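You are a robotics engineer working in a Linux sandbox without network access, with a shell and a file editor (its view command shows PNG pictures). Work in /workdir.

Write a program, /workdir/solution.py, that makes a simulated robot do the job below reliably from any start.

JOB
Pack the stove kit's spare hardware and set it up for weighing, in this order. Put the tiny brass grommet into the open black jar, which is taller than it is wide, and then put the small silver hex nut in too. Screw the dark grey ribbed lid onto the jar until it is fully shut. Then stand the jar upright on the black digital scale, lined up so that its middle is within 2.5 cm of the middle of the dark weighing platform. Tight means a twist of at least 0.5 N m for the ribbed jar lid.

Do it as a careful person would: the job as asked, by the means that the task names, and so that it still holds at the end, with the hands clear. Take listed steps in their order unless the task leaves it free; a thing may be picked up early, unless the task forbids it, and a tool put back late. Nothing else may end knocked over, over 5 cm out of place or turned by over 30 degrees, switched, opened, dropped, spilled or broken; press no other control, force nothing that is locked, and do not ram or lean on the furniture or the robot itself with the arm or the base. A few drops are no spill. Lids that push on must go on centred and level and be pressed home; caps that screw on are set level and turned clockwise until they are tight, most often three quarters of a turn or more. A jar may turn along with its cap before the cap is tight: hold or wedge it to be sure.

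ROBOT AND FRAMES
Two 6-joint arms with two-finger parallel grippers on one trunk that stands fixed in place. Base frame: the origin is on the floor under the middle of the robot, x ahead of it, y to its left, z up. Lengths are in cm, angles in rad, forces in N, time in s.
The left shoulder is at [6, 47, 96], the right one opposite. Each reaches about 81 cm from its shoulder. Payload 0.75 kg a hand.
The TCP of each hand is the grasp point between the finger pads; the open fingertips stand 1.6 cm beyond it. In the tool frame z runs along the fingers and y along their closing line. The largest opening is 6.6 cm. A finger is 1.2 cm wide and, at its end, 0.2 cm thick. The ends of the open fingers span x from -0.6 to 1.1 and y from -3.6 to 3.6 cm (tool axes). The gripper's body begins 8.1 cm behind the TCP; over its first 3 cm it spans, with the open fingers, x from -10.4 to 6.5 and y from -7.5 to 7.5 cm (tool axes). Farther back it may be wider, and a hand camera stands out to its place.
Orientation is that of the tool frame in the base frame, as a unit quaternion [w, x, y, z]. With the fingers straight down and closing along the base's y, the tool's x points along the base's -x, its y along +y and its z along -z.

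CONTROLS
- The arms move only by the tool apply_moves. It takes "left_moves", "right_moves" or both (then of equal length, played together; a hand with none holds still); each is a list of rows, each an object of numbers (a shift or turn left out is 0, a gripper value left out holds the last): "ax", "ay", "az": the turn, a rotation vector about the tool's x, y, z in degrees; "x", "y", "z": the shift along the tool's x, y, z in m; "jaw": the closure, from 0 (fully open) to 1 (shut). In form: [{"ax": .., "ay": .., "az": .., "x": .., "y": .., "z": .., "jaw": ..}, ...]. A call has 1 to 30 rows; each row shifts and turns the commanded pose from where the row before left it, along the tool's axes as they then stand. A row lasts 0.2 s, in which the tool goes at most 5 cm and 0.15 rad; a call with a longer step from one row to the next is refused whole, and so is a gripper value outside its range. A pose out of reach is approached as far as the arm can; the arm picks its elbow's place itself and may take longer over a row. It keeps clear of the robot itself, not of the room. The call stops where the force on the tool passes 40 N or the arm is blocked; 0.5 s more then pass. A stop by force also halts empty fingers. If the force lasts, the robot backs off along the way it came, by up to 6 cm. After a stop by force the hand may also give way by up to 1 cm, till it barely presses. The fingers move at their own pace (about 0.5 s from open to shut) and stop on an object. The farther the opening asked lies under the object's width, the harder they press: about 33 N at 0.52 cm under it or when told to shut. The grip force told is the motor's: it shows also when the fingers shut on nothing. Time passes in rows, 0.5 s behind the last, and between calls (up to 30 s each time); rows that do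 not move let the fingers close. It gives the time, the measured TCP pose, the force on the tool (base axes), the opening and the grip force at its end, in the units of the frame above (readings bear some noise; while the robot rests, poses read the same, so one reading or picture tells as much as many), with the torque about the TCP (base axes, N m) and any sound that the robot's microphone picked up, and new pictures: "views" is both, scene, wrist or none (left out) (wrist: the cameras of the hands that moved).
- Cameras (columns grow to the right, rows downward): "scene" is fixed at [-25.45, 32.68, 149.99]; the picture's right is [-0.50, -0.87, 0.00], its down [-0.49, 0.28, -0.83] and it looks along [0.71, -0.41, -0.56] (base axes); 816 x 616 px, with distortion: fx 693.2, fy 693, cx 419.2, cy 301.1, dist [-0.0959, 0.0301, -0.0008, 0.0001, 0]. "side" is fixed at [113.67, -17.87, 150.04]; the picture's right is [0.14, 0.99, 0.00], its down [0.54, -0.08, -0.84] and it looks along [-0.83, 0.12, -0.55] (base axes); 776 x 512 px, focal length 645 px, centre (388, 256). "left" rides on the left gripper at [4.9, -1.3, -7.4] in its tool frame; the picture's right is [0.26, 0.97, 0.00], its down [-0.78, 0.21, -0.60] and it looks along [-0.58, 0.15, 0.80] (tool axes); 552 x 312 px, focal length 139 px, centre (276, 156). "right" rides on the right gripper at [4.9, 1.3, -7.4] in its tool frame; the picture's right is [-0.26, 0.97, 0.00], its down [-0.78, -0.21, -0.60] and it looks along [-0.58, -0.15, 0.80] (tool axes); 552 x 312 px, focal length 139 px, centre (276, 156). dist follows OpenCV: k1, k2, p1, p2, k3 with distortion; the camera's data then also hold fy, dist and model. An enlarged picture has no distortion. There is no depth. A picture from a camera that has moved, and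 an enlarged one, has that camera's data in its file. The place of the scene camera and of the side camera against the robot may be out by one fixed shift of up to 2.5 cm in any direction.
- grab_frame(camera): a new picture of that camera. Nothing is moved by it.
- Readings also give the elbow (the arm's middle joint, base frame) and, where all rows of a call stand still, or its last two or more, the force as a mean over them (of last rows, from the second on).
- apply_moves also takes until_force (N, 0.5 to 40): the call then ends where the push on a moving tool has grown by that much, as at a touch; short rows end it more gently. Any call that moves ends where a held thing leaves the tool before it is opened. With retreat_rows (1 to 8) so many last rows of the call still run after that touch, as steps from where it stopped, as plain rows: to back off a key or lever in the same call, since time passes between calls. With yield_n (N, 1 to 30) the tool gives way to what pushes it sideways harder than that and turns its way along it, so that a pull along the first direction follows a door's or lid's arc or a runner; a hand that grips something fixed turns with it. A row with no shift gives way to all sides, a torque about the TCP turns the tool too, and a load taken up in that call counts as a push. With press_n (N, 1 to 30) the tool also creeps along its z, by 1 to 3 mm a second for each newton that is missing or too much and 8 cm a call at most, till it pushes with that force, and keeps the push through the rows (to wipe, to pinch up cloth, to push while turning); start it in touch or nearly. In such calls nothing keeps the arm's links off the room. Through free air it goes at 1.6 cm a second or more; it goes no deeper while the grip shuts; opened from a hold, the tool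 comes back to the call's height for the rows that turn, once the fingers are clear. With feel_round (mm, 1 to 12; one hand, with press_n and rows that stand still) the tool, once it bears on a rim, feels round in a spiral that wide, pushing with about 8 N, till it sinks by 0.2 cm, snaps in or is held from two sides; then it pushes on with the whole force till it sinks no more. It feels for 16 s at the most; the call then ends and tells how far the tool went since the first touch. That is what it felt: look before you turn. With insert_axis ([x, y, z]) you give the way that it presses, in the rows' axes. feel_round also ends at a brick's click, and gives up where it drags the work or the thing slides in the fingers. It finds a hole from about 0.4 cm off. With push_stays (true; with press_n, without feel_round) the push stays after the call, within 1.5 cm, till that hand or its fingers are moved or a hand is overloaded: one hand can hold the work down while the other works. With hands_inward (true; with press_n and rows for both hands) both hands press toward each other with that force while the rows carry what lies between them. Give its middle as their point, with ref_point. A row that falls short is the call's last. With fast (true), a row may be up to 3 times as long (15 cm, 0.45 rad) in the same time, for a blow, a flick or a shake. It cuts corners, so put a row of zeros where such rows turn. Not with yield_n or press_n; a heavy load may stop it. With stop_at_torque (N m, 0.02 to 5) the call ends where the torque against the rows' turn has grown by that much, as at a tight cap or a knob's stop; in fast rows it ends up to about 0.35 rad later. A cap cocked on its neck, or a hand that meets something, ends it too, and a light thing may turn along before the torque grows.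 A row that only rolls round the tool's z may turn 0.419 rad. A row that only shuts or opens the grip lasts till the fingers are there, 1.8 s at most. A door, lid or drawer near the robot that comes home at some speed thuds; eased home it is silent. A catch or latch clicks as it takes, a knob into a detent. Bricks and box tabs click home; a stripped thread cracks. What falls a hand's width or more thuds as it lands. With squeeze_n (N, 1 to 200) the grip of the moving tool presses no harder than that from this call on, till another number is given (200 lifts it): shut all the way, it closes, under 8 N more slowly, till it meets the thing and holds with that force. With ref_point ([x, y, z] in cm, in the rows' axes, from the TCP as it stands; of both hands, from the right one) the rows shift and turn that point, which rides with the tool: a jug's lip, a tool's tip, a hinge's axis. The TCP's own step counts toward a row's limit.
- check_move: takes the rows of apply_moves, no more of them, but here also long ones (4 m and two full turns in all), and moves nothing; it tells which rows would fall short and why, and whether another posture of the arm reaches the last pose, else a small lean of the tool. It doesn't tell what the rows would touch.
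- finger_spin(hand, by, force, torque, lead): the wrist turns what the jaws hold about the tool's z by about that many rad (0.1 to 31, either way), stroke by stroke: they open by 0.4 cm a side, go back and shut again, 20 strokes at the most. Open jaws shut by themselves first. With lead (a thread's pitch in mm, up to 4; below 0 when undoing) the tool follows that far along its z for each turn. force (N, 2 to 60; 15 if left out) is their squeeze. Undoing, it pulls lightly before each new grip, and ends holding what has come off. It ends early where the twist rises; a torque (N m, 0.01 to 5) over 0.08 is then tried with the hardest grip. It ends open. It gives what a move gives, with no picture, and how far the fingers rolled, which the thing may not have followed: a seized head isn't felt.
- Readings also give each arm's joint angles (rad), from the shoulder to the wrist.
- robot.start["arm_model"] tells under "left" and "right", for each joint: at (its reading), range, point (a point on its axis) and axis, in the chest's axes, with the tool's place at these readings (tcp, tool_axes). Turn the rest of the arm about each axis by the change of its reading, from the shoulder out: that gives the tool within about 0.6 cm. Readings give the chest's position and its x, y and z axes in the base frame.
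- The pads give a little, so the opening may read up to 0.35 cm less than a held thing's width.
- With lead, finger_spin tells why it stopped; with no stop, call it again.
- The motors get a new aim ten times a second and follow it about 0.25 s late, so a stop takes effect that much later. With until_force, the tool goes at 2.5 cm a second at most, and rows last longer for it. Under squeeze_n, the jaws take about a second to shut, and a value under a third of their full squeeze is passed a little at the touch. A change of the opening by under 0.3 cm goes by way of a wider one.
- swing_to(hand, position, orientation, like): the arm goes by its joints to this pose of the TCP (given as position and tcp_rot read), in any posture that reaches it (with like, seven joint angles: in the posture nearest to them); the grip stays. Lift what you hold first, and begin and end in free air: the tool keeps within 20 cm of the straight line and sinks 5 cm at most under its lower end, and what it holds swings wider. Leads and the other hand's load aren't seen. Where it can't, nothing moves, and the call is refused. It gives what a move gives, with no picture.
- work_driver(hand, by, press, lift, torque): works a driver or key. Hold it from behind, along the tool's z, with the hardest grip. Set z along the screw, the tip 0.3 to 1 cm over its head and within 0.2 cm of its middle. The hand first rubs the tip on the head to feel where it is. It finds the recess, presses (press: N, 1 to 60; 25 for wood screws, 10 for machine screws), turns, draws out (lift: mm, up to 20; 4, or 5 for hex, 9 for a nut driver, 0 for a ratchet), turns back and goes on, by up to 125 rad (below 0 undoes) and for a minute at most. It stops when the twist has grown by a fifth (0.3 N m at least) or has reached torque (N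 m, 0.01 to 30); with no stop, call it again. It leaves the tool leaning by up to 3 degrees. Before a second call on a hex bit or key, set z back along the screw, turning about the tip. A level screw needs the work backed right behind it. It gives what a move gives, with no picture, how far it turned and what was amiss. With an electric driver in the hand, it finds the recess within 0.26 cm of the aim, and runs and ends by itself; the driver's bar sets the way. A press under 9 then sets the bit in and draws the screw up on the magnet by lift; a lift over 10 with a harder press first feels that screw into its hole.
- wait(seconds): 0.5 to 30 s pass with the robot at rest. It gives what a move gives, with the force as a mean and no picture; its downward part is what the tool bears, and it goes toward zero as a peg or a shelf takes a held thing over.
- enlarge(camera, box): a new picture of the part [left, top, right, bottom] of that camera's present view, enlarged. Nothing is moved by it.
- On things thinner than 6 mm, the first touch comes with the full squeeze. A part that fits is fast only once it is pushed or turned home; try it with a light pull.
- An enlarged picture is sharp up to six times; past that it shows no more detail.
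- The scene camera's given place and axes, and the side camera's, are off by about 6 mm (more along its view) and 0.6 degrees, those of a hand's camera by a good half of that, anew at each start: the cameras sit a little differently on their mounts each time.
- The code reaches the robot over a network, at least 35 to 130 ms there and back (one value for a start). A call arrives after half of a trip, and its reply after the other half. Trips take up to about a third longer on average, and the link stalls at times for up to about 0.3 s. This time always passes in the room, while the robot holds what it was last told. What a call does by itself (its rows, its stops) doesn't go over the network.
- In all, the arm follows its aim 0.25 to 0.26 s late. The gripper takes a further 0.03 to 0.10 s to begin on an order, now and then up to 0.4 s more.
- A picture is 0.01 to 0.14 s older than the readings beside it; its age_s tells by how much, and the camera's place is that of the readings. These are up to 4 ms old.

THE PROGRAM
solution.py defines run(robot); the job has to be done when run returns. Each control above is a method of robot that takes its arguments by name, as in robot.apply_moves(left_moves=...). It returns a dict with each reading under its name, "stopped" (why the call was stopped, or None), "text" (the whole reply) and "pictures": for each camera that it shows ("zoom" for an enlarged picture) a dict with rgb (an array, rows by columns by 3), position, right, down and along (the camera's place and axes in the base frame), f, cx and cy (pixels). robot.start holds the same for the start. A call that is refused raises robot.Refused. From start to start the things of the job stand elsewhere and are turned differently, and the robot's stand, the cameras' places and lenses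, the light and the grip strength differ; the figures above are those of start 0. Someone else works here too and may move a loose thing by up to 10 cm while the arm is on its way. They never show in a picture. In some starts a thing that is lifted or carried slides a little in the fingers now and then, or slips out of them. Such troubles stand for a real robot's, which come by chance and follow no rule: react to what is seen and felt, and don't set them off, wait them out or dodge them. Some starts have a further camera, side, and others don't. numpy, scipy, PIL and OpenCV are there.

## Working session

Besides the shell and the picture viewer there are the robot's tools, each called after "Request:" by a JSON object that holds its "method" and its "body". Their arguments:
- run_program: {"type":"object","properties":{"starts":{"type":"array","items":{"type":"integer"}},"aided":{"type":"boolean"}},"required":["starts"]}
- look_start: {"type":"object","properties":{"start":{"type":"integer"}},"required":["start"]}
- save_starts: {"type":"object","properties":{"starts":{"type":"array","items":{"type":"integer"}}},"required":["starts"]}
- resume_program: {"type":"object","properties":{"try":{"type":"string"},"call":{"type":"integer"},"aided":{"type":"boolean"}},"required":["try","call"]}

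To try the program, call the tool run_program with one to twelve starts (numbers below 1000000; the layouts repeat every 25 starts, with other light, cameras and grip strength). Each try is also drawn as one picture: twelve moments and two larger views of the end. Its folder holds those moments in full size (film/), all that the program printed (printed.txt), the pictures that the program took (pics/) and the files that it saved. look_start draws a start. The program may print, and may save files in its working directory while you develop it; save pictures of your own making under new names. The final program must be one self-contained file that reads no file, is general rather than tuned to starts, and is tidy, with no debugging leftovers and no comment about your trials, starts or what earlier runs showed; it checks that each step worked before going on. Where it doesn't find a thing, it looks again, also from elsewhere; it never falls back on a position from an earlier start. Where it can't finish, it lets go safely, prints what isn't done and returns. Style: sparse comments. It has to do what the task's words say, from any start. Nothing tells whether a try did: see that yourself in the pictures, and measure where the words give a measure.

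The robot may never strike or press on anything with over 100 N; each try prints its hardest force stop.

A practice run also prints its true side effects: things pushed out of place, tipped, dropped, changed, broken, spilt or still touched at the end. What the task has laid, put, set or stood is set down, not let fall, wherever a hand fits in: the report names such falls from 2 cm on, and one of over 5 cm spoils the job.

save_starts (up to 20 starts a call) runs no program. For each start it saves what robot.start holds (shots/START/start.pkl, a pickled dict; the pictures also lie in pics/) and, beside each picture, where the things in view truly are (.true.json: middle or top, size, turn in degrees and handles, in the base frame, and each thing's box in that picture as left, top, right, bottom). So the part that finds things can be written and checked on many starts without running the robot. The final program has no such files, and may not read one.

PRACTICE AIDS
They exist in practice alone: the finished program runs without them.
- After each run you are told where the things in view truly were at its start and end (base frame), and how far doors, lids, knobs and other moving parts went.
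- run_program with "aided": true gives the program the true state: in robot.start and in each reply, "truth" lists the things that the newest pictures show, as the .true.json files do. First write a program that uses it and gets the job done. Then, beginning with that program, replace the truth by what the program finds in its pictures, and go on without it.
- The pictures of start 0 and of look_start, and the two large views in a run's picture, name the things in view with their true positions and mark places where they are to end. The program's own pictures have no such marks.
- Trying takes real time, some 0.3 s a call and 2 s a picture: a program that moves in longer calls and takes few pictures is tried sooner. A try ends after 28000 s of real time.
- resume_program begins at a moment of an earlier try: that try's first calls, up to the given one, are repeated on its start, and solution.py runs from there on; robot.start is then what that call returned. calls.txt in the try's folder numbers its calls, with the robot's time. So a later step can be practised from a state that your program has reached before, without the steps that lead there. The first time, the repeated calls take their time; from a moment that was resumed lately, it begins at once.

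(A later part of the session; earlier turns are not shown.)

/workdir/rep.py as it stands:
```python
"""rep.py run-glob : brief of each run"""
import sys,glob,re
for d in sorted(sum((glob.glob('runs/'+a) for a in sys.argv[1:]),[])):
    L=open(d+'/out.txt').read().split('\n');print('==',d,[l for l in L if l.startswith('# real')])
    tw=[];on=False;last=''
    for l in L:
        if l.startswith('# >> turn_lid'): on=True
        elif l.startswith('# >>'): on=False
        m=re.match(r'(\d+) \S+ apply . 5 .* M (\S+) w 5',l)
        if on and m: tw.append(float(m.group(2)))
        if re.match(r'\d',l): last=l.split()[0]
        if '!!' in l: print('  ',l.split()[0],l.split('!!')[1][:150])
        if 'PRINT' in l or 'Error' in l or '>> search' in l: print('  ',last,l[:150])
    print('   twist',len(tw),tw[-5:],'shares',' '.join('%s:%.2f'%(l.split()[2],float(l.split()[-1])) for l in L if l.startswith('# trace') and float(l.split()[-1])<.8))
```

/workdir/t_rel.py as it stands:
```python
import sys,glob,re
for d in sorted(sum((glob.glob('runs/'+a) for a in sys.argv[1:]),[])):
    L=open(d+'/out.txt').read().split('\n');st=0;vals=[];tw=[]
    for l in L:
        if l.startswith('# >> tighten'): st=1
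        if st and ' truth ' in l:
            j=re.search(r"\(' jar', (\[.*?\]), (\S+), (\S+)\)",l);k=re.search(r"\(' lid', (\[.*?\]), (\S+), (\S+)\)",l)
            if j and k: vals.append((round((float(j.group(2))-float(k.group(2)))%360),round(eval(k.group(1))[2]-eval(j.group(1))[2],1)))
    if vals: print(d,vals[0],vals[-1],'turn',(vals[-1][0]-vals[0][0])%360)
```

```bash
cd /workdir && ls && cat src/a_base.py && wc -l src/*.py && python rep.py '023*' && python t_rel.py '023*'
```

```text
__pycache__
an1.py
an2.py
an3.py
an4.py
an5.py
dev.py
e1.py
e2.py
e3.py
e4.py
ed.py
kin.py
mont.py
off.py
pic.py
pics
reg.py
rep.py
runs
sc.pkl
seg.py
shots
solution.py
src
src_old
start0
stub.py
t1.py
t10.py
t11.py
t12.py
t13.py
t14.py
t15.py
t16.py
t17.py
t18.py
t19.py
t2.py
t20.py
t3.py
t4.py
t5.py
t6.py
t7.py
t8.py
t9.py
t_band.py
t_band2.py
t_clear.py
t_fk.py
t_hold.py
t_in.py
t_l2.py
t_lid.py
t_meas.py
t_miss.py
t_op.py
t_p2.py
t_play.py
t_rel.py
t_sc.py
t_sc0.py
t_slide.py
tab.py
tab2.py
tab3.py
v
"""Packs a grommet and a nut into a jar, screws the lid on and stands the jar on the scale.

Lengths are in cm and angles in rad. The arms are first calibrated on the grain of the bench,
so that every later pose is a true one rather than one read from the motors.
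"""
from collections import namedtuple

import cv2
import numpy as np
from scipy.optimize import least_squares
from scipy.spatial.transform import Rotation

BENCH_GUESS = 86.0
UP = np.array([0.0, 0.0, 1.0])
DOWN = np.diag([-1.0, 1.0, -1.0])
REAL_JOINTS = [0, 1, 3, 4, 5, 6]
OPEN = 6.6
TIP = np.array([0.3, 0.0, 1.6])
MAP_CORNER, MAP_CELL, MAP_SIZE = np.array([14.0, -52.0]), 0.2, (360, 540)
FURTHEST = 68.0


class Trouble(Exception):
    """A step did not work."""


class Lost(Trouble):
    """A thing is nowhere to be seen."""


FAILURES = (Trouble, ValueError, cv2.error)


def rot(vector):
    return cv2.Rodrigues(np.array(vector, float))[0]


def rotvec(matrix):
    sine = np.array([matrix[2, 1] - matrix[1, 2], matrix[0, 2] - matrix[2, 0], matrix[1, 0] - matrix[0, 1]]) / 2
    size = np.linalg.norm(sine)
    return sine * (np.arctan2(size, (np.trace(matrix) - 1) / 2) / size if size > 1e-9 else 1)


def squared_up(matrix):
    u, _, vt = np.linalg.svd(matrix)
    return u @ vt


def wrap(angle):
    return (angle + np.pi) % (2 * np.pi) - np.pi


def heading(angle):
    return np.array([np.cos(angle), np.sin(angle), 0.0])


def gap(a, b):
    return float(np.hypot(a[0] - b[0], a[1] - b[1]))


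def facing(yaw, tilt=0.0, toward=None):
    """Fingers down, the camera looking along yaw, then swung up by tilt toward a heading."""
    return rot(np.cross(heading(yaw if toward is None else toward), UP) * tilt) @ rot(UP * yaw) @ DOWN


def swing_and_yaw(R):
    axis = np.cross(-UP, R[:, 2])
    swing = axis * np.arctan2(np.linalg.norm(axis), -R[2, 2]) / max(np.linalg.norm(axis), 1e-9)
    level = rot(-swing) @ R @ DOWN
    return swing, np.arctan2(level[1, 0], level[0, 0])


   72 src/a_base.py
  225 src/b_arm.py
  253 src/c_cal.py
  180 src/d_see.py
  337 src/e_job.py
  314 src/f_run.py
 1381 total
== runs/023_start1 ['# real 1138.575']
   201 # PRINT Trouble: the lid wasn't gripped for turning.
   254 # PRINT Trouble: the jar slips in the holding hand.
   281  left hand out of reach, approached as far as the arm can: row 1 (row 1: the arm can't take that pose from this posture; short by 0.0 cm and 0.07 rad)
   323 # PRINT The job is done.
   twist 36 [0.13, 0.45, 0.27, 0.4, 0.91] shares 73:0.77 163:0.55 163:0.71 222:0.53 222:0.68 269:0.71 276:0.54 276:0.65 290:0.75 297:0.75 301:0.68
== runs/023_start12 ['# real 980.583']
   221 # PRINT Trouble: the jar slips in the holding hand.
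   294 # PRINT The job is done.
   twist 32 [0.4, 0.61, 0.57, 0.67, 1.03] shares 171:0.62 171:0.80 243:0.58 243:0.72 266:0.77 270:0.78
== runs/023_start40 ['# real 1004.091']
   296 # PRINT The job is done.
   twist 29 [0.09, 0.01, 0.12, 0.46, 0.82] shares 190:0.77 196:0.53 196:0.74 270:0.76 275:0.59
== runs/023_start41 ['# real 881.444']
   253 # PRINT The job is done.
   twist 29 [0.08, 0.12, 0.22, 0.57, 0.8] shares 136:0.64 157:0.75 164:0.59 219:0.73 226:0.61 230:0.67
== runs/023_start42 ['# real 985.845']
   286 # PRINT The job is done.
   twist 34 [0.07, 0.06, 0.29, 0.59, 0.9] shares 175:0.79 183:0.61 260:0.75 264:0.73
== runs/023_start44 ['# real 982.898']
   213 # PRINT Trouble: the jar slips in the holding hand.
   282 # PRINT The job is done.
   twist 31 [0.1, 0.34, 0.61, 0.42, 0.9] shares 161:0.61 235:0.58 235:0.79 250:0.77 257:0.72 261:0.76
== runs/023_start45 ['# real 918.821']
   272 # PRINT The job is done.
   twist 29 [0.08, 0.1, 0.19, 0.55, 0.78] shares 70:0.79 116:0.78 120:0.75 183:0.63 183:0.79 246:0.61 250:0.72
== runs/023_start46 ['# real 886.793']
   253 # PRINT The job is done.
   twist 29 [0.09, 0.1, 0.25, 0.59, 0.96] shares 155:0.71 162:0.59 221:0.79 228:0.79 232:0.72
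== runs/023_start47 ['# real 1056.781']
   236 # PRINT Trouble: the jar slips in the holding hand.
   303 # PRINT The job is done.
   twist 33 [0.51, 0.72, 0.65, 0.66, 0.8] shares 166:0.80 173:0.60 258:0.55 258:0.76 278:0.74 282:0.66
== runs/023_start51 ['# real 868.426']
   253 # PRINT The job is done.
   twist 30 [0.04, 0.15, 0.52, 0.66, 0.35] shares 160:0.56 219:0.78 226:0.73 231:0.70
runs/023_start1 (110, 3.6) (9, 3.3) turn 259
runs/023_start12 (189, 3.6) (89, 3.3) turn 260
runs/023_start40 (273, 3.6) (170, 3.3) turn 257
runs/023_start41 (171, 3.6) (70, 3.3) turn 259
runs/023_start42 (18, 3.6) (278, 3.3) turn 260
runs/023_start44 (53, 3.6) (313, 3.3) turn 260
runs/023_start45 (295, 3.6) (194, 3.3) turn 259
runs/023_start46 (84, 3.6) (344, 3.3) turn 260
runs/023_start47 (109, 3.6) (11, 3.3) turn 262
runs/023_start51 (110, 3.6) (7, 3.3) turn 257
```

```bash
cd /workdir && cat src/b_arm.py src/c_cal.py
```

```text
class Link:
    """The robot and its newest readings."""

    def __init__(self, robot):
        self.robot = robot
        self.readings = robot.start

    def call(self, control, **arguments):
        try:
            reply = getattr(self.robot, control)(**arguments)
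        except self.robot.Refused as refusal:
            raise Trouble(f"{control} was refused: {refusal}") from None
        if "left_position" in reply:
            self.readings = reply
        return reply


class Arm:
    """One arm: its kinematics, their calibration, and moves that allow for the play in its joints."""

    # Spread of: six joint zeros, sag of shoulder, elbow and wrist, camera shift, camera turn.
    SPREAD = np.array([0.025, 0.01, 0.01, 0.06, 0.04, 0.05] + [0.008] * 3 + [0.03] * 3 + [0.005] * 3)
    SAGGING = [1, 2, 4]
    DOUBT = np.diag([0.005, 0.002]) ** 2

    def __init__(self, link, name):
        self.link, self.name = link, name
        start = link.readings
        model = start["arm_model"][name]
        chest = np.array(start["chest position"], float)
        self.zero, self.limits, self.axes, self.points = (
            np.array(model[key], float)[REAL_JOINTS] for key in ("at", "range", "axis", "point"))
        self.axes /= np.linalg.norm(self.axes, axis=1, keepdims=True)
        self.points += chest
        self.tool = np.array(model["tcp"]) + chest, squared_up(np.array(model["tool_axes"]).T)
        self.shoulder = self.points[1]
        self.side = np.sign(self.shoulder[1])
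        self.hand_length = np.linalg.norm(self.tool[0] - self.points[4])
        self.fix, self.expected = np.zeros((2, len(self.SPREAD)))
        self.mount = self.load = None
        self.width = OPEN
        self.sent = self.chain(self.joints)[:2]
        self.aim, self.way = self.joints, np.zeros(6)
        self.learnt = np.zeros((6, 2))
        self.doubt = np.array([self.DOUBT] * 6)

    def read(self, what):
        return np.array(self.link.readings[f"{self.name}_{what}"], float)

    @property
    def joints(self):
        return self.read("joint angles")[REAL_JOINTS]

    @property
    def opening(self):
        return float(self.read("gripper_width"))

    @property
    def holding(self):
        return self.load is not None and self.opening > self.load.thing.grip.width[0] / 2

    @property
    def pose(self):
        return self.true(self.joints)[:2]

    @property
    def goal(self):
        return self.true(self.aim)[:2]

    def chain(self, q):
        R, shift, axes, points = np.eye(3), np.zeros(3), [], []
        for axis, point, angle in zip(self.axes, self.points, q - self.zero):
            axes.append(R @ axis)
            points.append(R @ point + shift)
            turn = rot(axis * angle)
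            shift, R = shift + R @ (point - turn @ point), R @ turn
        p, axes = R @ self.tool[0] + shift, np.array(axes)
        return p, R @ self.tool[1], np.vstack([np.cross(axes, p - np.array(points)).T, axes.T])

    def levers(self, q):
        return self.chain(q)[2][2, self.SAGGING] / 30

    def true(self, q):
        bent = q + self.fix[:6]
        bent[self.SAGGING] += self.fix[6:9] * self.levers(q)
        return self.chain(bent)

    def solve(self, p, R, q):
        weight = np.array([1, 1, 1, 20, 20, 20])
        for _ in range(60):
            at, axes, J = self.true(q)
            error = np.r_[p - at, rotvec(R @ axes.T)] * weight
            if np.abs(error).max() < 0.003:
                break
            J = J * weight[:, None]
            step = np.linalg.solve(J.T @ J + 0.3 * np.eye(6), J.T @ error)
            q = q + step * min(1, 0.3 / np.abs(step).max())
        if np.abs(error).max() > 0.15 or (q < self.limits[:, 0] + 0.03).any() or (q > self.limits[:, 1] - 0.03).any():
            raise Trouble(f"the {self.name} arm can't reach {np.round(p, 1)}")
        return q

    def bearing(self, p):
        return np.arctan2(p[1] - self.shoulder[1], p[0] - self.shoulder[0])

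    def distance(self, p):
        return gap(self.shoulder, p)

    def stretch(self, p, R):
        return np.linalg.norm(p - self.hand_length * R[:, 2] - self.shoulder)

    def play(self, q, way):
        """How far the motors' aim has to lead joints that move this way."""
        upper, lower, _ = -self.levers(q)
        middle = np.array([0, 0.004 - 0.016 * upper, -0.005 * lower, 0, -0.002, 0]) + self.learnt[:, 0]
        half = np.array([0.002, 0.009 + 0.0063 * upper, 0.0065 * lower, 0.002, 0.003, 0.002]) + self.learnt[:, 1]
        return middle + way * np.maximum(half, 0.001)

    def learn(self):
        """Refines the play for the present posture by how far the joints have missed their aim."""
        miss = np.clip(self.aim - self.joints, -0.015, 0.015)
        for j in np.flatnonzero(self.way):
            self.doubt[j] += 0.1 * self.DOUBT
            h = np.array([1, self.way[j]])
            gain = self.doubt[j] @ h / (h @ self.doubt[j] @ h + 0.002 ** 2)
            self.learnt[j] += gain * miss[j]
            self.doubt[j] -= np.outer(gain, h @ self.doubt[j])

    def forget(self, travel):
        kept = np.exp(-travel / 0.7)
        self.learnt *= kept
        self.doubt = self.DOUBT + kept ** 2 * (self.doubt - self.DOUBT)

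    def rows_to(self, p, R):
        start, axes = self.sent
        turn = rotvec(axes.T @ R)
        count = int(max(np.linalg.norm(p - start) / 4.8, np.linalg.norm(turn) / 0.145)) + 1
        self.sent = p, R
        shifts = [(axes @ rot(turn * i / count)).T @ (p - start) / count / 100 for i in range(count)]
        return [dict(zip(("x", "y", "z", "ax", "ay", "az"), map(float, np.r_[shift, np.degrees(turn) / count])))
                for shift in shifts]

    def send(self, rows, **options):
        for i in range(0, len(rows), 30):
            reply = self.link.call("apply_moves", **{self.name + "_moves": rows[i:i + 30]}, **options)
            if reply["stopped"] or any("out of reach" in key for key in reply):
                self.resume()
                if reply["stopped"] or "jaw" not in rows[0]:
                    raise Trouble(f"a move of the {self.name} arm ended early ({reply['stopped'] or 'out of reach'})")

    def aim_at(self, q):
        """Sets the motors' aim outright; tells whether the joints got there."""
        p, R, _ = self.chain(q + self.play(q, 0))
        x, y, z, w = Rotation.from_matrix(R).as_quat()
        reply = self.link.call("swing_to", hand=self.name, position=p.tolist(), orientation=[w, x, y, z],
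                               like=np.insert(q, 2, 0).tolist())
        self.sent, self.aim, self.way = (p, R), q, np.zeros(6)
        return not reply["stopped"] and np.abs(self.joints - q).max() < 0.3

    def resume(self):
        """Takes the present posture as the aim, after something else has set the motors' aim."""
        self.aim, self.sent = self.joints, self.chain(self.joints)[:2]
        self.aim_at(self.aim)

    def route(self, goals, pace):
        """Postures along straight lines, with a pause at each goal; the wrist never rolls past its stop."""
        q, postures = self.aim, []
        a, A = self.goal
        for b, B in goals:
            (swing_a, yaw_a), (swing_b, yaw_b) = swing_and_yaw(A), swing_and_yaw(B)
            yaw_a, yaw_b = (self.bearing(p) + wrap(yaw - self.bearing(p)) for p, yaw in ((a, yaw_a), (b, yaw_b)))
            turn = np.hypot(np.linalg.norm(swing_b - swing_a), yaw_b - yaw_a)
            count = int(max(np.linalg.norm(b - a) / pace, turn / 0.12)) + 1
            for t in np.arange(1, count + 1) / count:
                R = rot(swing_a + t * (swing_b - swing_a)) @ facing(yaw_a + t * (yaw_b - yaw_a))
                q = self.solve(a + t * (b - a), R, q)
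                postures.append(q)
            postures += [q, q]
            a, A = b, B
        return postures

    def relax(self):
        """Rows that take the lead off the joints, lest they creep on."""
        return self.rows_to(*self.chain(self.aim + self.play(self.aim, 0))[:2])

    def move(self, *goals, pace=3.5, free=True):
        rows, self.way = [], np.zeros(6)
        for q in self.route(goals, pace):
            step, self.aim = q - self.aim, q
            self.way = np.where(np.abs(step) > 0.0007, np.sign(step), self.way)
            self.forget(np.abs(step[:5]).max())
            rows += self.rows_to(*self.chain(q + self.play(q, self.way))[:2])
        self.send(rows + self.relax())
        if free:
            self.learn()

    def swing(self, q):
        """Goes to a posture by the joints."""
        self.forget(np.inf)
        if not self.aim_at(q):
            self.resume()
            raise Trouble(f"the {self.name} arm didn't get to its posture")

    def miss(self):
        (p, R), (goal, axes) = self.pose, self.goal
        return goal - p, np.linalg.norm(rotvec(axes @ R.T))

    def settle(self, within=0.15, tries=6):
        """Nudges the joints that friction has left off their aim."""
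        for _ in range(tries):
            shift, turn = self.miss()
            if np.hypot(*shift[:2]) < within and abs(shift[2]) < within + 0.1 and turn < 0.005 + 0.06 * within:
                return
            off = self.aim - self.joints
            effect = np.abs(off) * np.array([45, 25, 35, 20, 20, 6])
            self.way = np.where(effect > min(0.5 * within, 0.6 * effect.max()), np.sign(off), 0)
            lead = self.rows_to(*self.chain(self.aim + self.play(self.aim, self.way))[:2])
            self.send(lead + [{}, {}] + self.relax())
            self.learn()

    def jaws(self, width, squeeze=200):
        self.width = width
        self.send([{"jaw": float(np.clip(1 - width / OPEN, 0, 1))}, {}], squeeze_n=squeeze)
        return self.opening


def blur(image, sigma):
    return cv2.GaussianBlur(image, (0, 0), sigma)


def ramp(value, low, high):
    return np.clip((value - low) / (high - low), 0, 1)


def finger_pieces(opening):
    """Convex pieces of the two fingers in the tool frame, from the tips back."""
    sections = [(1.6, -0.16, 0.84, 0, 0.16), (-0.4, -0.83, 1.25, 0.18, 1.03), (-3.1, -1.75, 1.8, 0.42, 2.2),
                (-3.9, -2.2, 2.6, 0.4, 2.2), (-4.9, -2.7, 3.0, 0.4, 2.2), (-7.2, -3, 2.4, 0.2, 2.6)]
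    return [np.array([(x, side * (opening / 2 + y), s[0]) for s in pair for x in s[1:3] for y in s[3:]])
            for pair in zip(sections, sections[1:]) for side in (1, -1)]


class Shot:
    """A picture of a hand's camera, with the camera's calibrated place."""

    def __init__(self, arm, picture):
        self.arm, self.joints, self.opening = arm, arm.joints, arm.opening
        f, cx, cy = picture["f"], picture["cx"], picture["cy"]
        self.K = np.array([[f, 0, cx - 0.5], [0, picture.get("fy", f), cy - 0.5], [0, 0, 1]])
        self.rgb = np.ascontiguousarray(picture["rgb"])
        if "dist" in picture:
            self.rgb = cv2.undistort(self.rgb, self.K, np.array(picture["dist"], float))
        if arm.mount is None:
            p, R, _ = arm.chain(self.joints)
            axes = squared_up(np.array([picture["right"], picture["down"], picture["along"]], float).T)
            arm.mount = R.T @ (np.array(picture["position"]) - p), R.T @ axes
        self.slack = np.zeros(6)
        self.place()

    def place(self):
        p, R, self.J = self.arm.true(self.joints)
        self.tool = p + self.slack[:3], rot(self.slack[3:]) @ R
        turn = rot(self.arm.fix[12:])
        self.p = self.carried(TIP + self.arm.fix[9:12] + turn @ (self.arm.mount[0] - TIP))
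        self.R = self.tool[1] @ turn @ self.arm.mount[1]

    def carried(self, points):
        return self.tool[0] + points @ self.tool[1].T

    def sensitivity(self):
        """The camera's shift and turn by the arm's calibration values and by the shot's own slack."""
        from_tool, from_tips = np.eye(6), np.eye(6)
        from_tool[:3, 3:] = np.cross(np.eye(3), self.p - self.tool[0]).T
        from_tips[:3, 3:] = np.cross(np.eye(3), self.p - self.carried(TIP)).T
        by_joint = from_tool @ self.J
        by_sag = by_joint[:, Arm.SAGGING] * self.arm.levers(self.joints)
        return np.hstack([by_joint, by_sag, from_tips @ np.kron(np.eye(2), self.tool[1])]), from_tool

    def pixels(self, points):
        v = (np.asarray(points) - self.p) @ self.R @ self.K.T
        return v[..., :2] / np.maximum(v[..., 2:], 0.2)

    def outline(self, cloud):
        return cv2.convexHull(self.pixels(cloud).astype(np.float32))[:, 0]

    def cover(self, clouds, margin=0):
        """The pixels that these convex bodies cover."""
        mask = np.zeros(self.rgb.shape[:2], np.uint8)
        for cloud in clouds:
            cv2.fillConvexPoly(mask, np.round(self.outline(cloud)).astype(np.int32), 1)
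        return cv2.dilate(mask, np.ones((2 * margin + 1,) * 2)) > 0

    def fingers(self):
        return self.cover([self.carried(piece) for piece in finger_pieces(self.opening)], int(self.K[0, 0] / 100) + 2)

    def tints(self):
        """Lightness, redness and yellowness of each pixel against the wood, as log ratios."""
        r, g, b = np.log(blur(self.rgb.astype(np.float32), 0.5) + 6).transpose(2, 0, 1)
        tints = [(r + g + b) / 3, r - g, g - b]
        wood = (tints[0] > 3.9) & (tints[1] > 0.12) & (tints[1] < 0.6) & (abs(tints[2] - 0.1) < 0.25)
        usual = [np.median(t[wood]) for t in tints] if wood.mean() > 0.02 else [4.85, 0.28, 0.1]
        return [t - u for t, u in zip(tints, usual)]

    def flat(self, image, corner, size, cell, z):
        """The image laid onto the level plane at z (rows along x), and its pixels per cm there."""
        H = self.K @ self.R.T @ np.array([[0, cell, corner[0] - self.p[0]], [cell, 0, corner[1] - self.p[1]],
                                          [0, 0, z - self.p[2]]])
        laid = cv2.warpPerspective(image, H, size[::-1], flags=cv2.INTER_LINEAR | cv2.WARP_INVERSE_MAP)
        i, j = np.ogrid[:size[0], :size[1]]
        depth = H[2, 0] * j + H[2, 1] * i + H[2, 2]
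        detail = np.sqrt(abs(np.linalg.det(H)) / np.maximum(depth, 1) ** 3) / cell * (depth > 1)
        laid[depth <= 1] = 0
        return laid, detail

    def edges(self, cloud, image, hidden, reach):
        """Near the outline of a convex body: where the image rises outward, the normals, and how steeply."""
        hull = self.outline(cloud)
        sides = np.roll(hull, -1, 0) - hull
        lengths = np.linalg.norm(sides, axis=1)
        along = np.linspace(0, lengths.sum(), 150, endpoint=False)
        index = np.searchsorted(np.cumsum(lengths), along, "right")
        tangents = sides[index] / lengths[index, None]
        points = hull[index] + tangents * (along - (np.cumsum(lengths) - lengths)[index])[:, None]
        normals = tangents[:, ::-1] * [1, -1]
        offsets = np.arange(-reach - 1, reach + 1.1, 0.25)
        grid = (points[:, None] + offsets[:, None] * normals[:, None]).astype(np.float32)
        profile = cv2.remap(image, grid, None, cv2.INTER_CUBIC)
        seen = cv2.remap(hidden.astype(np.uint8), grid, None, cv2.INTER_NEAREST, borderValue=1).max(1) == 0
        rise = profile[:, 8:] - profile[:, :-8]
        return (points + offsets[4:-4][rise.argmax(1), None] * normals)[seen], normals[seen], rise.max(1)[seen]

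    def trace(self, bodies, mix, spread, reach, hidden):
        """Fits the values of bodies(values), convex clouds, to the edges in a mix of the colours.

        Gives the values and the share of the outlines that lies on edges.
        """
        image = blur(self.rgb.astype(np.float32) @ np.float32(mix), 0.7)
        values, spread = np.zeros(len(spread)), np.array(spread, float)
        scale = self.K[0, 0] / ((bodies(values)[0].mean(0) - self.p) @ self.R[:, 2])

        def misses(values):
            return np.concatenate([(normals * points).sum(1) - (normals @ self.pixels(cloud).T).max(1)
                                   for cloud, (points, normals, _) in zip(bodies(values), lines)])

        for part in (1, 0.7, 0.4, 0.2, 0):
            lines = [self.edges(cloud, image, hidden, max(2.0, part * reach * scale)) for cloud in bodies(values)]
            weights = ramp(np.concatenate([line[2] for line in lines]), 3, 12)
            if weights.sum() < 15:
                return values, 0.0
            tolerance = max(0.5, 0.1 * part * reach * scale)
            values = least_squares(lambda v: np.r_[weights * np.arcsinh(misses(v) / tolerance), 2 * v / spread], values,
                                   loss="soft_l1", x_scale=spread, max_nfev=15).x
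        on_edge = abs(misses(values)) < max(1.0, 0.07 * scale)
        return values, float((weights * on_edge).sum() / max(len(weights), 60))


class Calibration:
    """Fits both arms' errors and the bench's height so that the grain lines up in all shots."""

    CORNER, CELL, SIZE = np.array([14.0, -55.0]), 0.125, (400, 960)
    SLACK = np.array([0.04] * 3 + [0.0015] * 3)

    def __init__(self, arms):
        self.arms, self.shots, self.z = arms, [], BENCH_GUESS

    @staticmethod
    def fingertips(shots):
        """Finds how a camera sits against its fingertips, from shots of them on different grounds."""
        shot, arm = shots[0], shots[0].arm
        shot.rgb = np.max([s.rgb for s in shots], 0).clip(0, 140)
        pieces = finger_pieces(shot.opening)
        for reach in (0.7, 0.2):
            shot.place()
            shift, share = shot.trace(lambda v: [shot.carried(piece - v) for piece in pieces[:2]], (1, 0, 0), [0.4] * 3,
                                      reach, shot.cover([shot.carried(piece) for piece in pieces[2:]]))
            arm.fix[9:12] += shift
        arm.expected[9:12] = arm.fix[9:12]
        return share > 0.6

    def grain(self, shot):
        laid, detail = shot.flat(blur(shot.rgb.astype(np.float32) + 2, 0.5), self.CORNER, self.SIZE, self.CELL, self.z)
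        laid = np.maximum(laid, 1)
        light, soft = np.log(laid.sum(2)), np.log(blur(laid, 1))
        red, warm = soft[..., 0] - soft[..., 1], soft[..., 0] - soft[..., 2]
        usable = (detail > 2.2) & (light > 4.3)
        wood = usable & (red > 0.15) & (red < 0.7)
        if wood.sum() > 200:
            off = [a - np.median(a[wood]) for a in (red, warm, light)]
            wood = usable & (abs(off[0]) < 0.16) & (abs(off[1]) < 0.22) & (abs(off[2] + 0.1) < 0.6)
        mask = cv2.erode(wood.astype(np.uint8), np.ones((7, 7))).astype(np.float32)

        def mean(image, sigma):
            return blur(image * mask, sigma) / (blur(mask, sigma) + 1e-4)

        band = mean(light, 1) - mean(light, 4)
        return (np.clip(band / np.sqrt(mean(band * band, 6) + 1e-5), -2.5, 2.5) * mask).astype(np.float32), mask

    def matches(self, first, second, reach, half, step):
        """Patches of one grain map found in another: both places and a weight matrix for each."""
        (F, M), (G, N) = first, (np.pad(a, reach) for a in second)
        shared = cv2.blur(M * cv2.dilate(second[1], np.ones((reach, reach))), (2 * half, 2 * half))
        found = []
        for i, j in np.argwhere(shared[half:-half:step, half:-half:step] > 0.5) * step:
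            here, there = np.s_[i:i + 2 * half, j:j + 2 * half], np.s_[i:i + 2 * (half + reach), j:j + 2 * (half + reach)]
            f, g = F[here], G[there]
            cross, own, other = (cv2.matchTemplate(a, b, cv2.TM_CCORR)
                                 for a, b in ((g, f), (N[there], f * f), (g * g, M[here])))
            score = cross / np.sqrt((np.maximum(own, 0) + 20) * (np.maximum(other, 0) + 20))
            a, b = np.unravel_index(score.argmax(), score.shape)
            if score[a, b] < 0.45 or min(a, b) < 1 or max(a, b) >= 2 * reach:
                continue
            k = score[a - 1:a + 2, b - 1:b + 2].astype(float)
            twist = (k[2, 2] + k[0, 0] - k[0, 2] - k[2, 0]) / 4
            peak = -np.array([[k[2, 1] + k[0, 1] - 2 * k[1, 1], twist], [twist, k[1, 2] + k[1, 0] - 2 * k[1, 1]]])
            if np.linalg.eigvalsh(peak)[0] < 0.003:
                continue
            fine = np.linalg.solve(peak, [k[2, 1] - k[0, 1], k[1, 2] - k[1, 0]]) / 2
            if np.abs(fine).max() > 1:
                continue
            energy, index = f * f * N[there][a:a + 2 * half, b:b + 2 * half], np.arange(2 * half)
            middle = np.array([i, j]) + np.array([energy.sum(1) @ index, energy.sum(0) @ index]) / energy.sum()
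            spot = self.CORNER + middle * self.CELL
            weight = np.linalg.cholesky(peak * 20 / (1.1 - k[1, 1])).T / self.CELL
            found.append(np.r_[spot, self.z, spot + (np.array([a, b]) - reach + fine) * self.CELL, self.z, weight.ravel()])
        return np.array(found)

    def on_bench(self, shot, rays):
        d = rays @ shot.R.T
        v = d * (self.z - shot.p[2]) / d[:, 2:]
        by_shift = np.concatenate([np.broadcast_to(np.eye(2), (len(d), 2, 2)), -d[:, :2, None] / d[:, 2:, None]], 2)
        by_turn = by_shift @ np.stack([np.cross(axis, v) for axis in np.eye(3)], 2)
        return (shot.p + v)[:, :2], np.concatenate([by_shift, by_turn], 2)

    def adjust(self, ties, loose):
        count, own = len(self.shots), len(Arm.SPREAD)
        spread = np.r_[1.0, Arm.SPREAD, Arm.SPREAD, np.tile(self.SLACK, count)]
        expected = np.concatenate([[0], *(arm.expected for arm in self.arms), np.zeros(6 * count)])
        for tolerance in np.geomspace(loose, 1.5, 10):
            H, g, fits = np.zeros((6 * count, 6 * count)), np.zeros(6 * count), np.zeros(count)
            for i, j, rays_i, rays_j, weight, span in ties:
                (a, Ja), (b, Jb) = self.on_bench(self.shots[i], rays_i), self.on_bench(self.shots[j], rays_j)
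                height = self.shots[i].p[2] + self.shots[j].p[2] - 2 * self.z
                J = np.concatenate([Ja, -Jb], 2)
                J[:, :, [2, 8]] -= (a - b)[..., None] / height
                error, J = (weight @ (a - b)[..., None])[..., 0] * span / height, weight @ J * span / height
                size = (error ** 2).sum(1)
                trusted = (J * (0.3 / (1 + size / tolerance ** 2) ** 2)[:, None, None]).reshape(-1, 12)
                index = np.r_[6 * i:6 * i + 6, 6 * j:6 * j + 6]
                H[np.ix_(index, index)] += trusted.T @ J.reshape(-1, 12)
                g[index] += trusted.T @ error.ravel()
                fits[[i, j]] += (size < 2).sum()
            A = np.zeros((6 * count, len(spread)))
            A[2::6, 0] = -1
            for i, shot in enumerate(self.shots):
                at, slack = 1 + own * self.arms.index(shot.arm), 1 + 2 * own + 6 * i
                A[6 * i:6 * i + 6, at:at + own], A[6 * i:6 * i + 6, slack:slack + 6] = shot.sensitivity()
            x = np.concatenate([[self.z - BENCH_GUESS], *(arm.fix for arm in self.arms), *(s.slack for s in self.shots)])
            x -= np.linalg.solve(A.T @ H @ A + np.diag(spread ** -2), A.T @ g + (x - expected) / spread ** 2)
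            self.z = BENCH_GUESS + x[0]
            for arm, values in zip(self.arms, x[1:1 + 2 * own].reshape(2, own)):
                arm.fix = values
            for shot, values in zip(self.shots, x[1 + 2 * own:].reshape(count, 6)):
                shot.slack = values
                shot.place()
        return fits

    def fit(self):
        """Tells whether the shots of both arms agree well."""
        for reach, half, step, loose in ((32, 28, 36, 60), (10, 20, 28, 15), (4, 20, 20, 3)):
            grains, ties = [self.grain(shot) for shot in self.shots], []
            for i, a in enumerate(self.shots):
                for j, b in enumerate(self.shots[:i]):
                    found = self.matches(grains[i], grains[j], reach, half, step)
                    if len(found) >= 4:
                        ties.append((i, j, (found[:, :3] - a.p) @ a.R, (found[:, 3:6] - b.p) @ b.R,
                                     found[:, 6:].reshape(-1, 2, 2), a.p[2] + b.p[2] - 2 * self.z))
            fits = self.adjust(ties, loose)
        good = [shot.arm for shot, count in zip(self.shots, fits) if count > 100]
        return all(good.count(arm) >= 5 for arm in self.arms)
```

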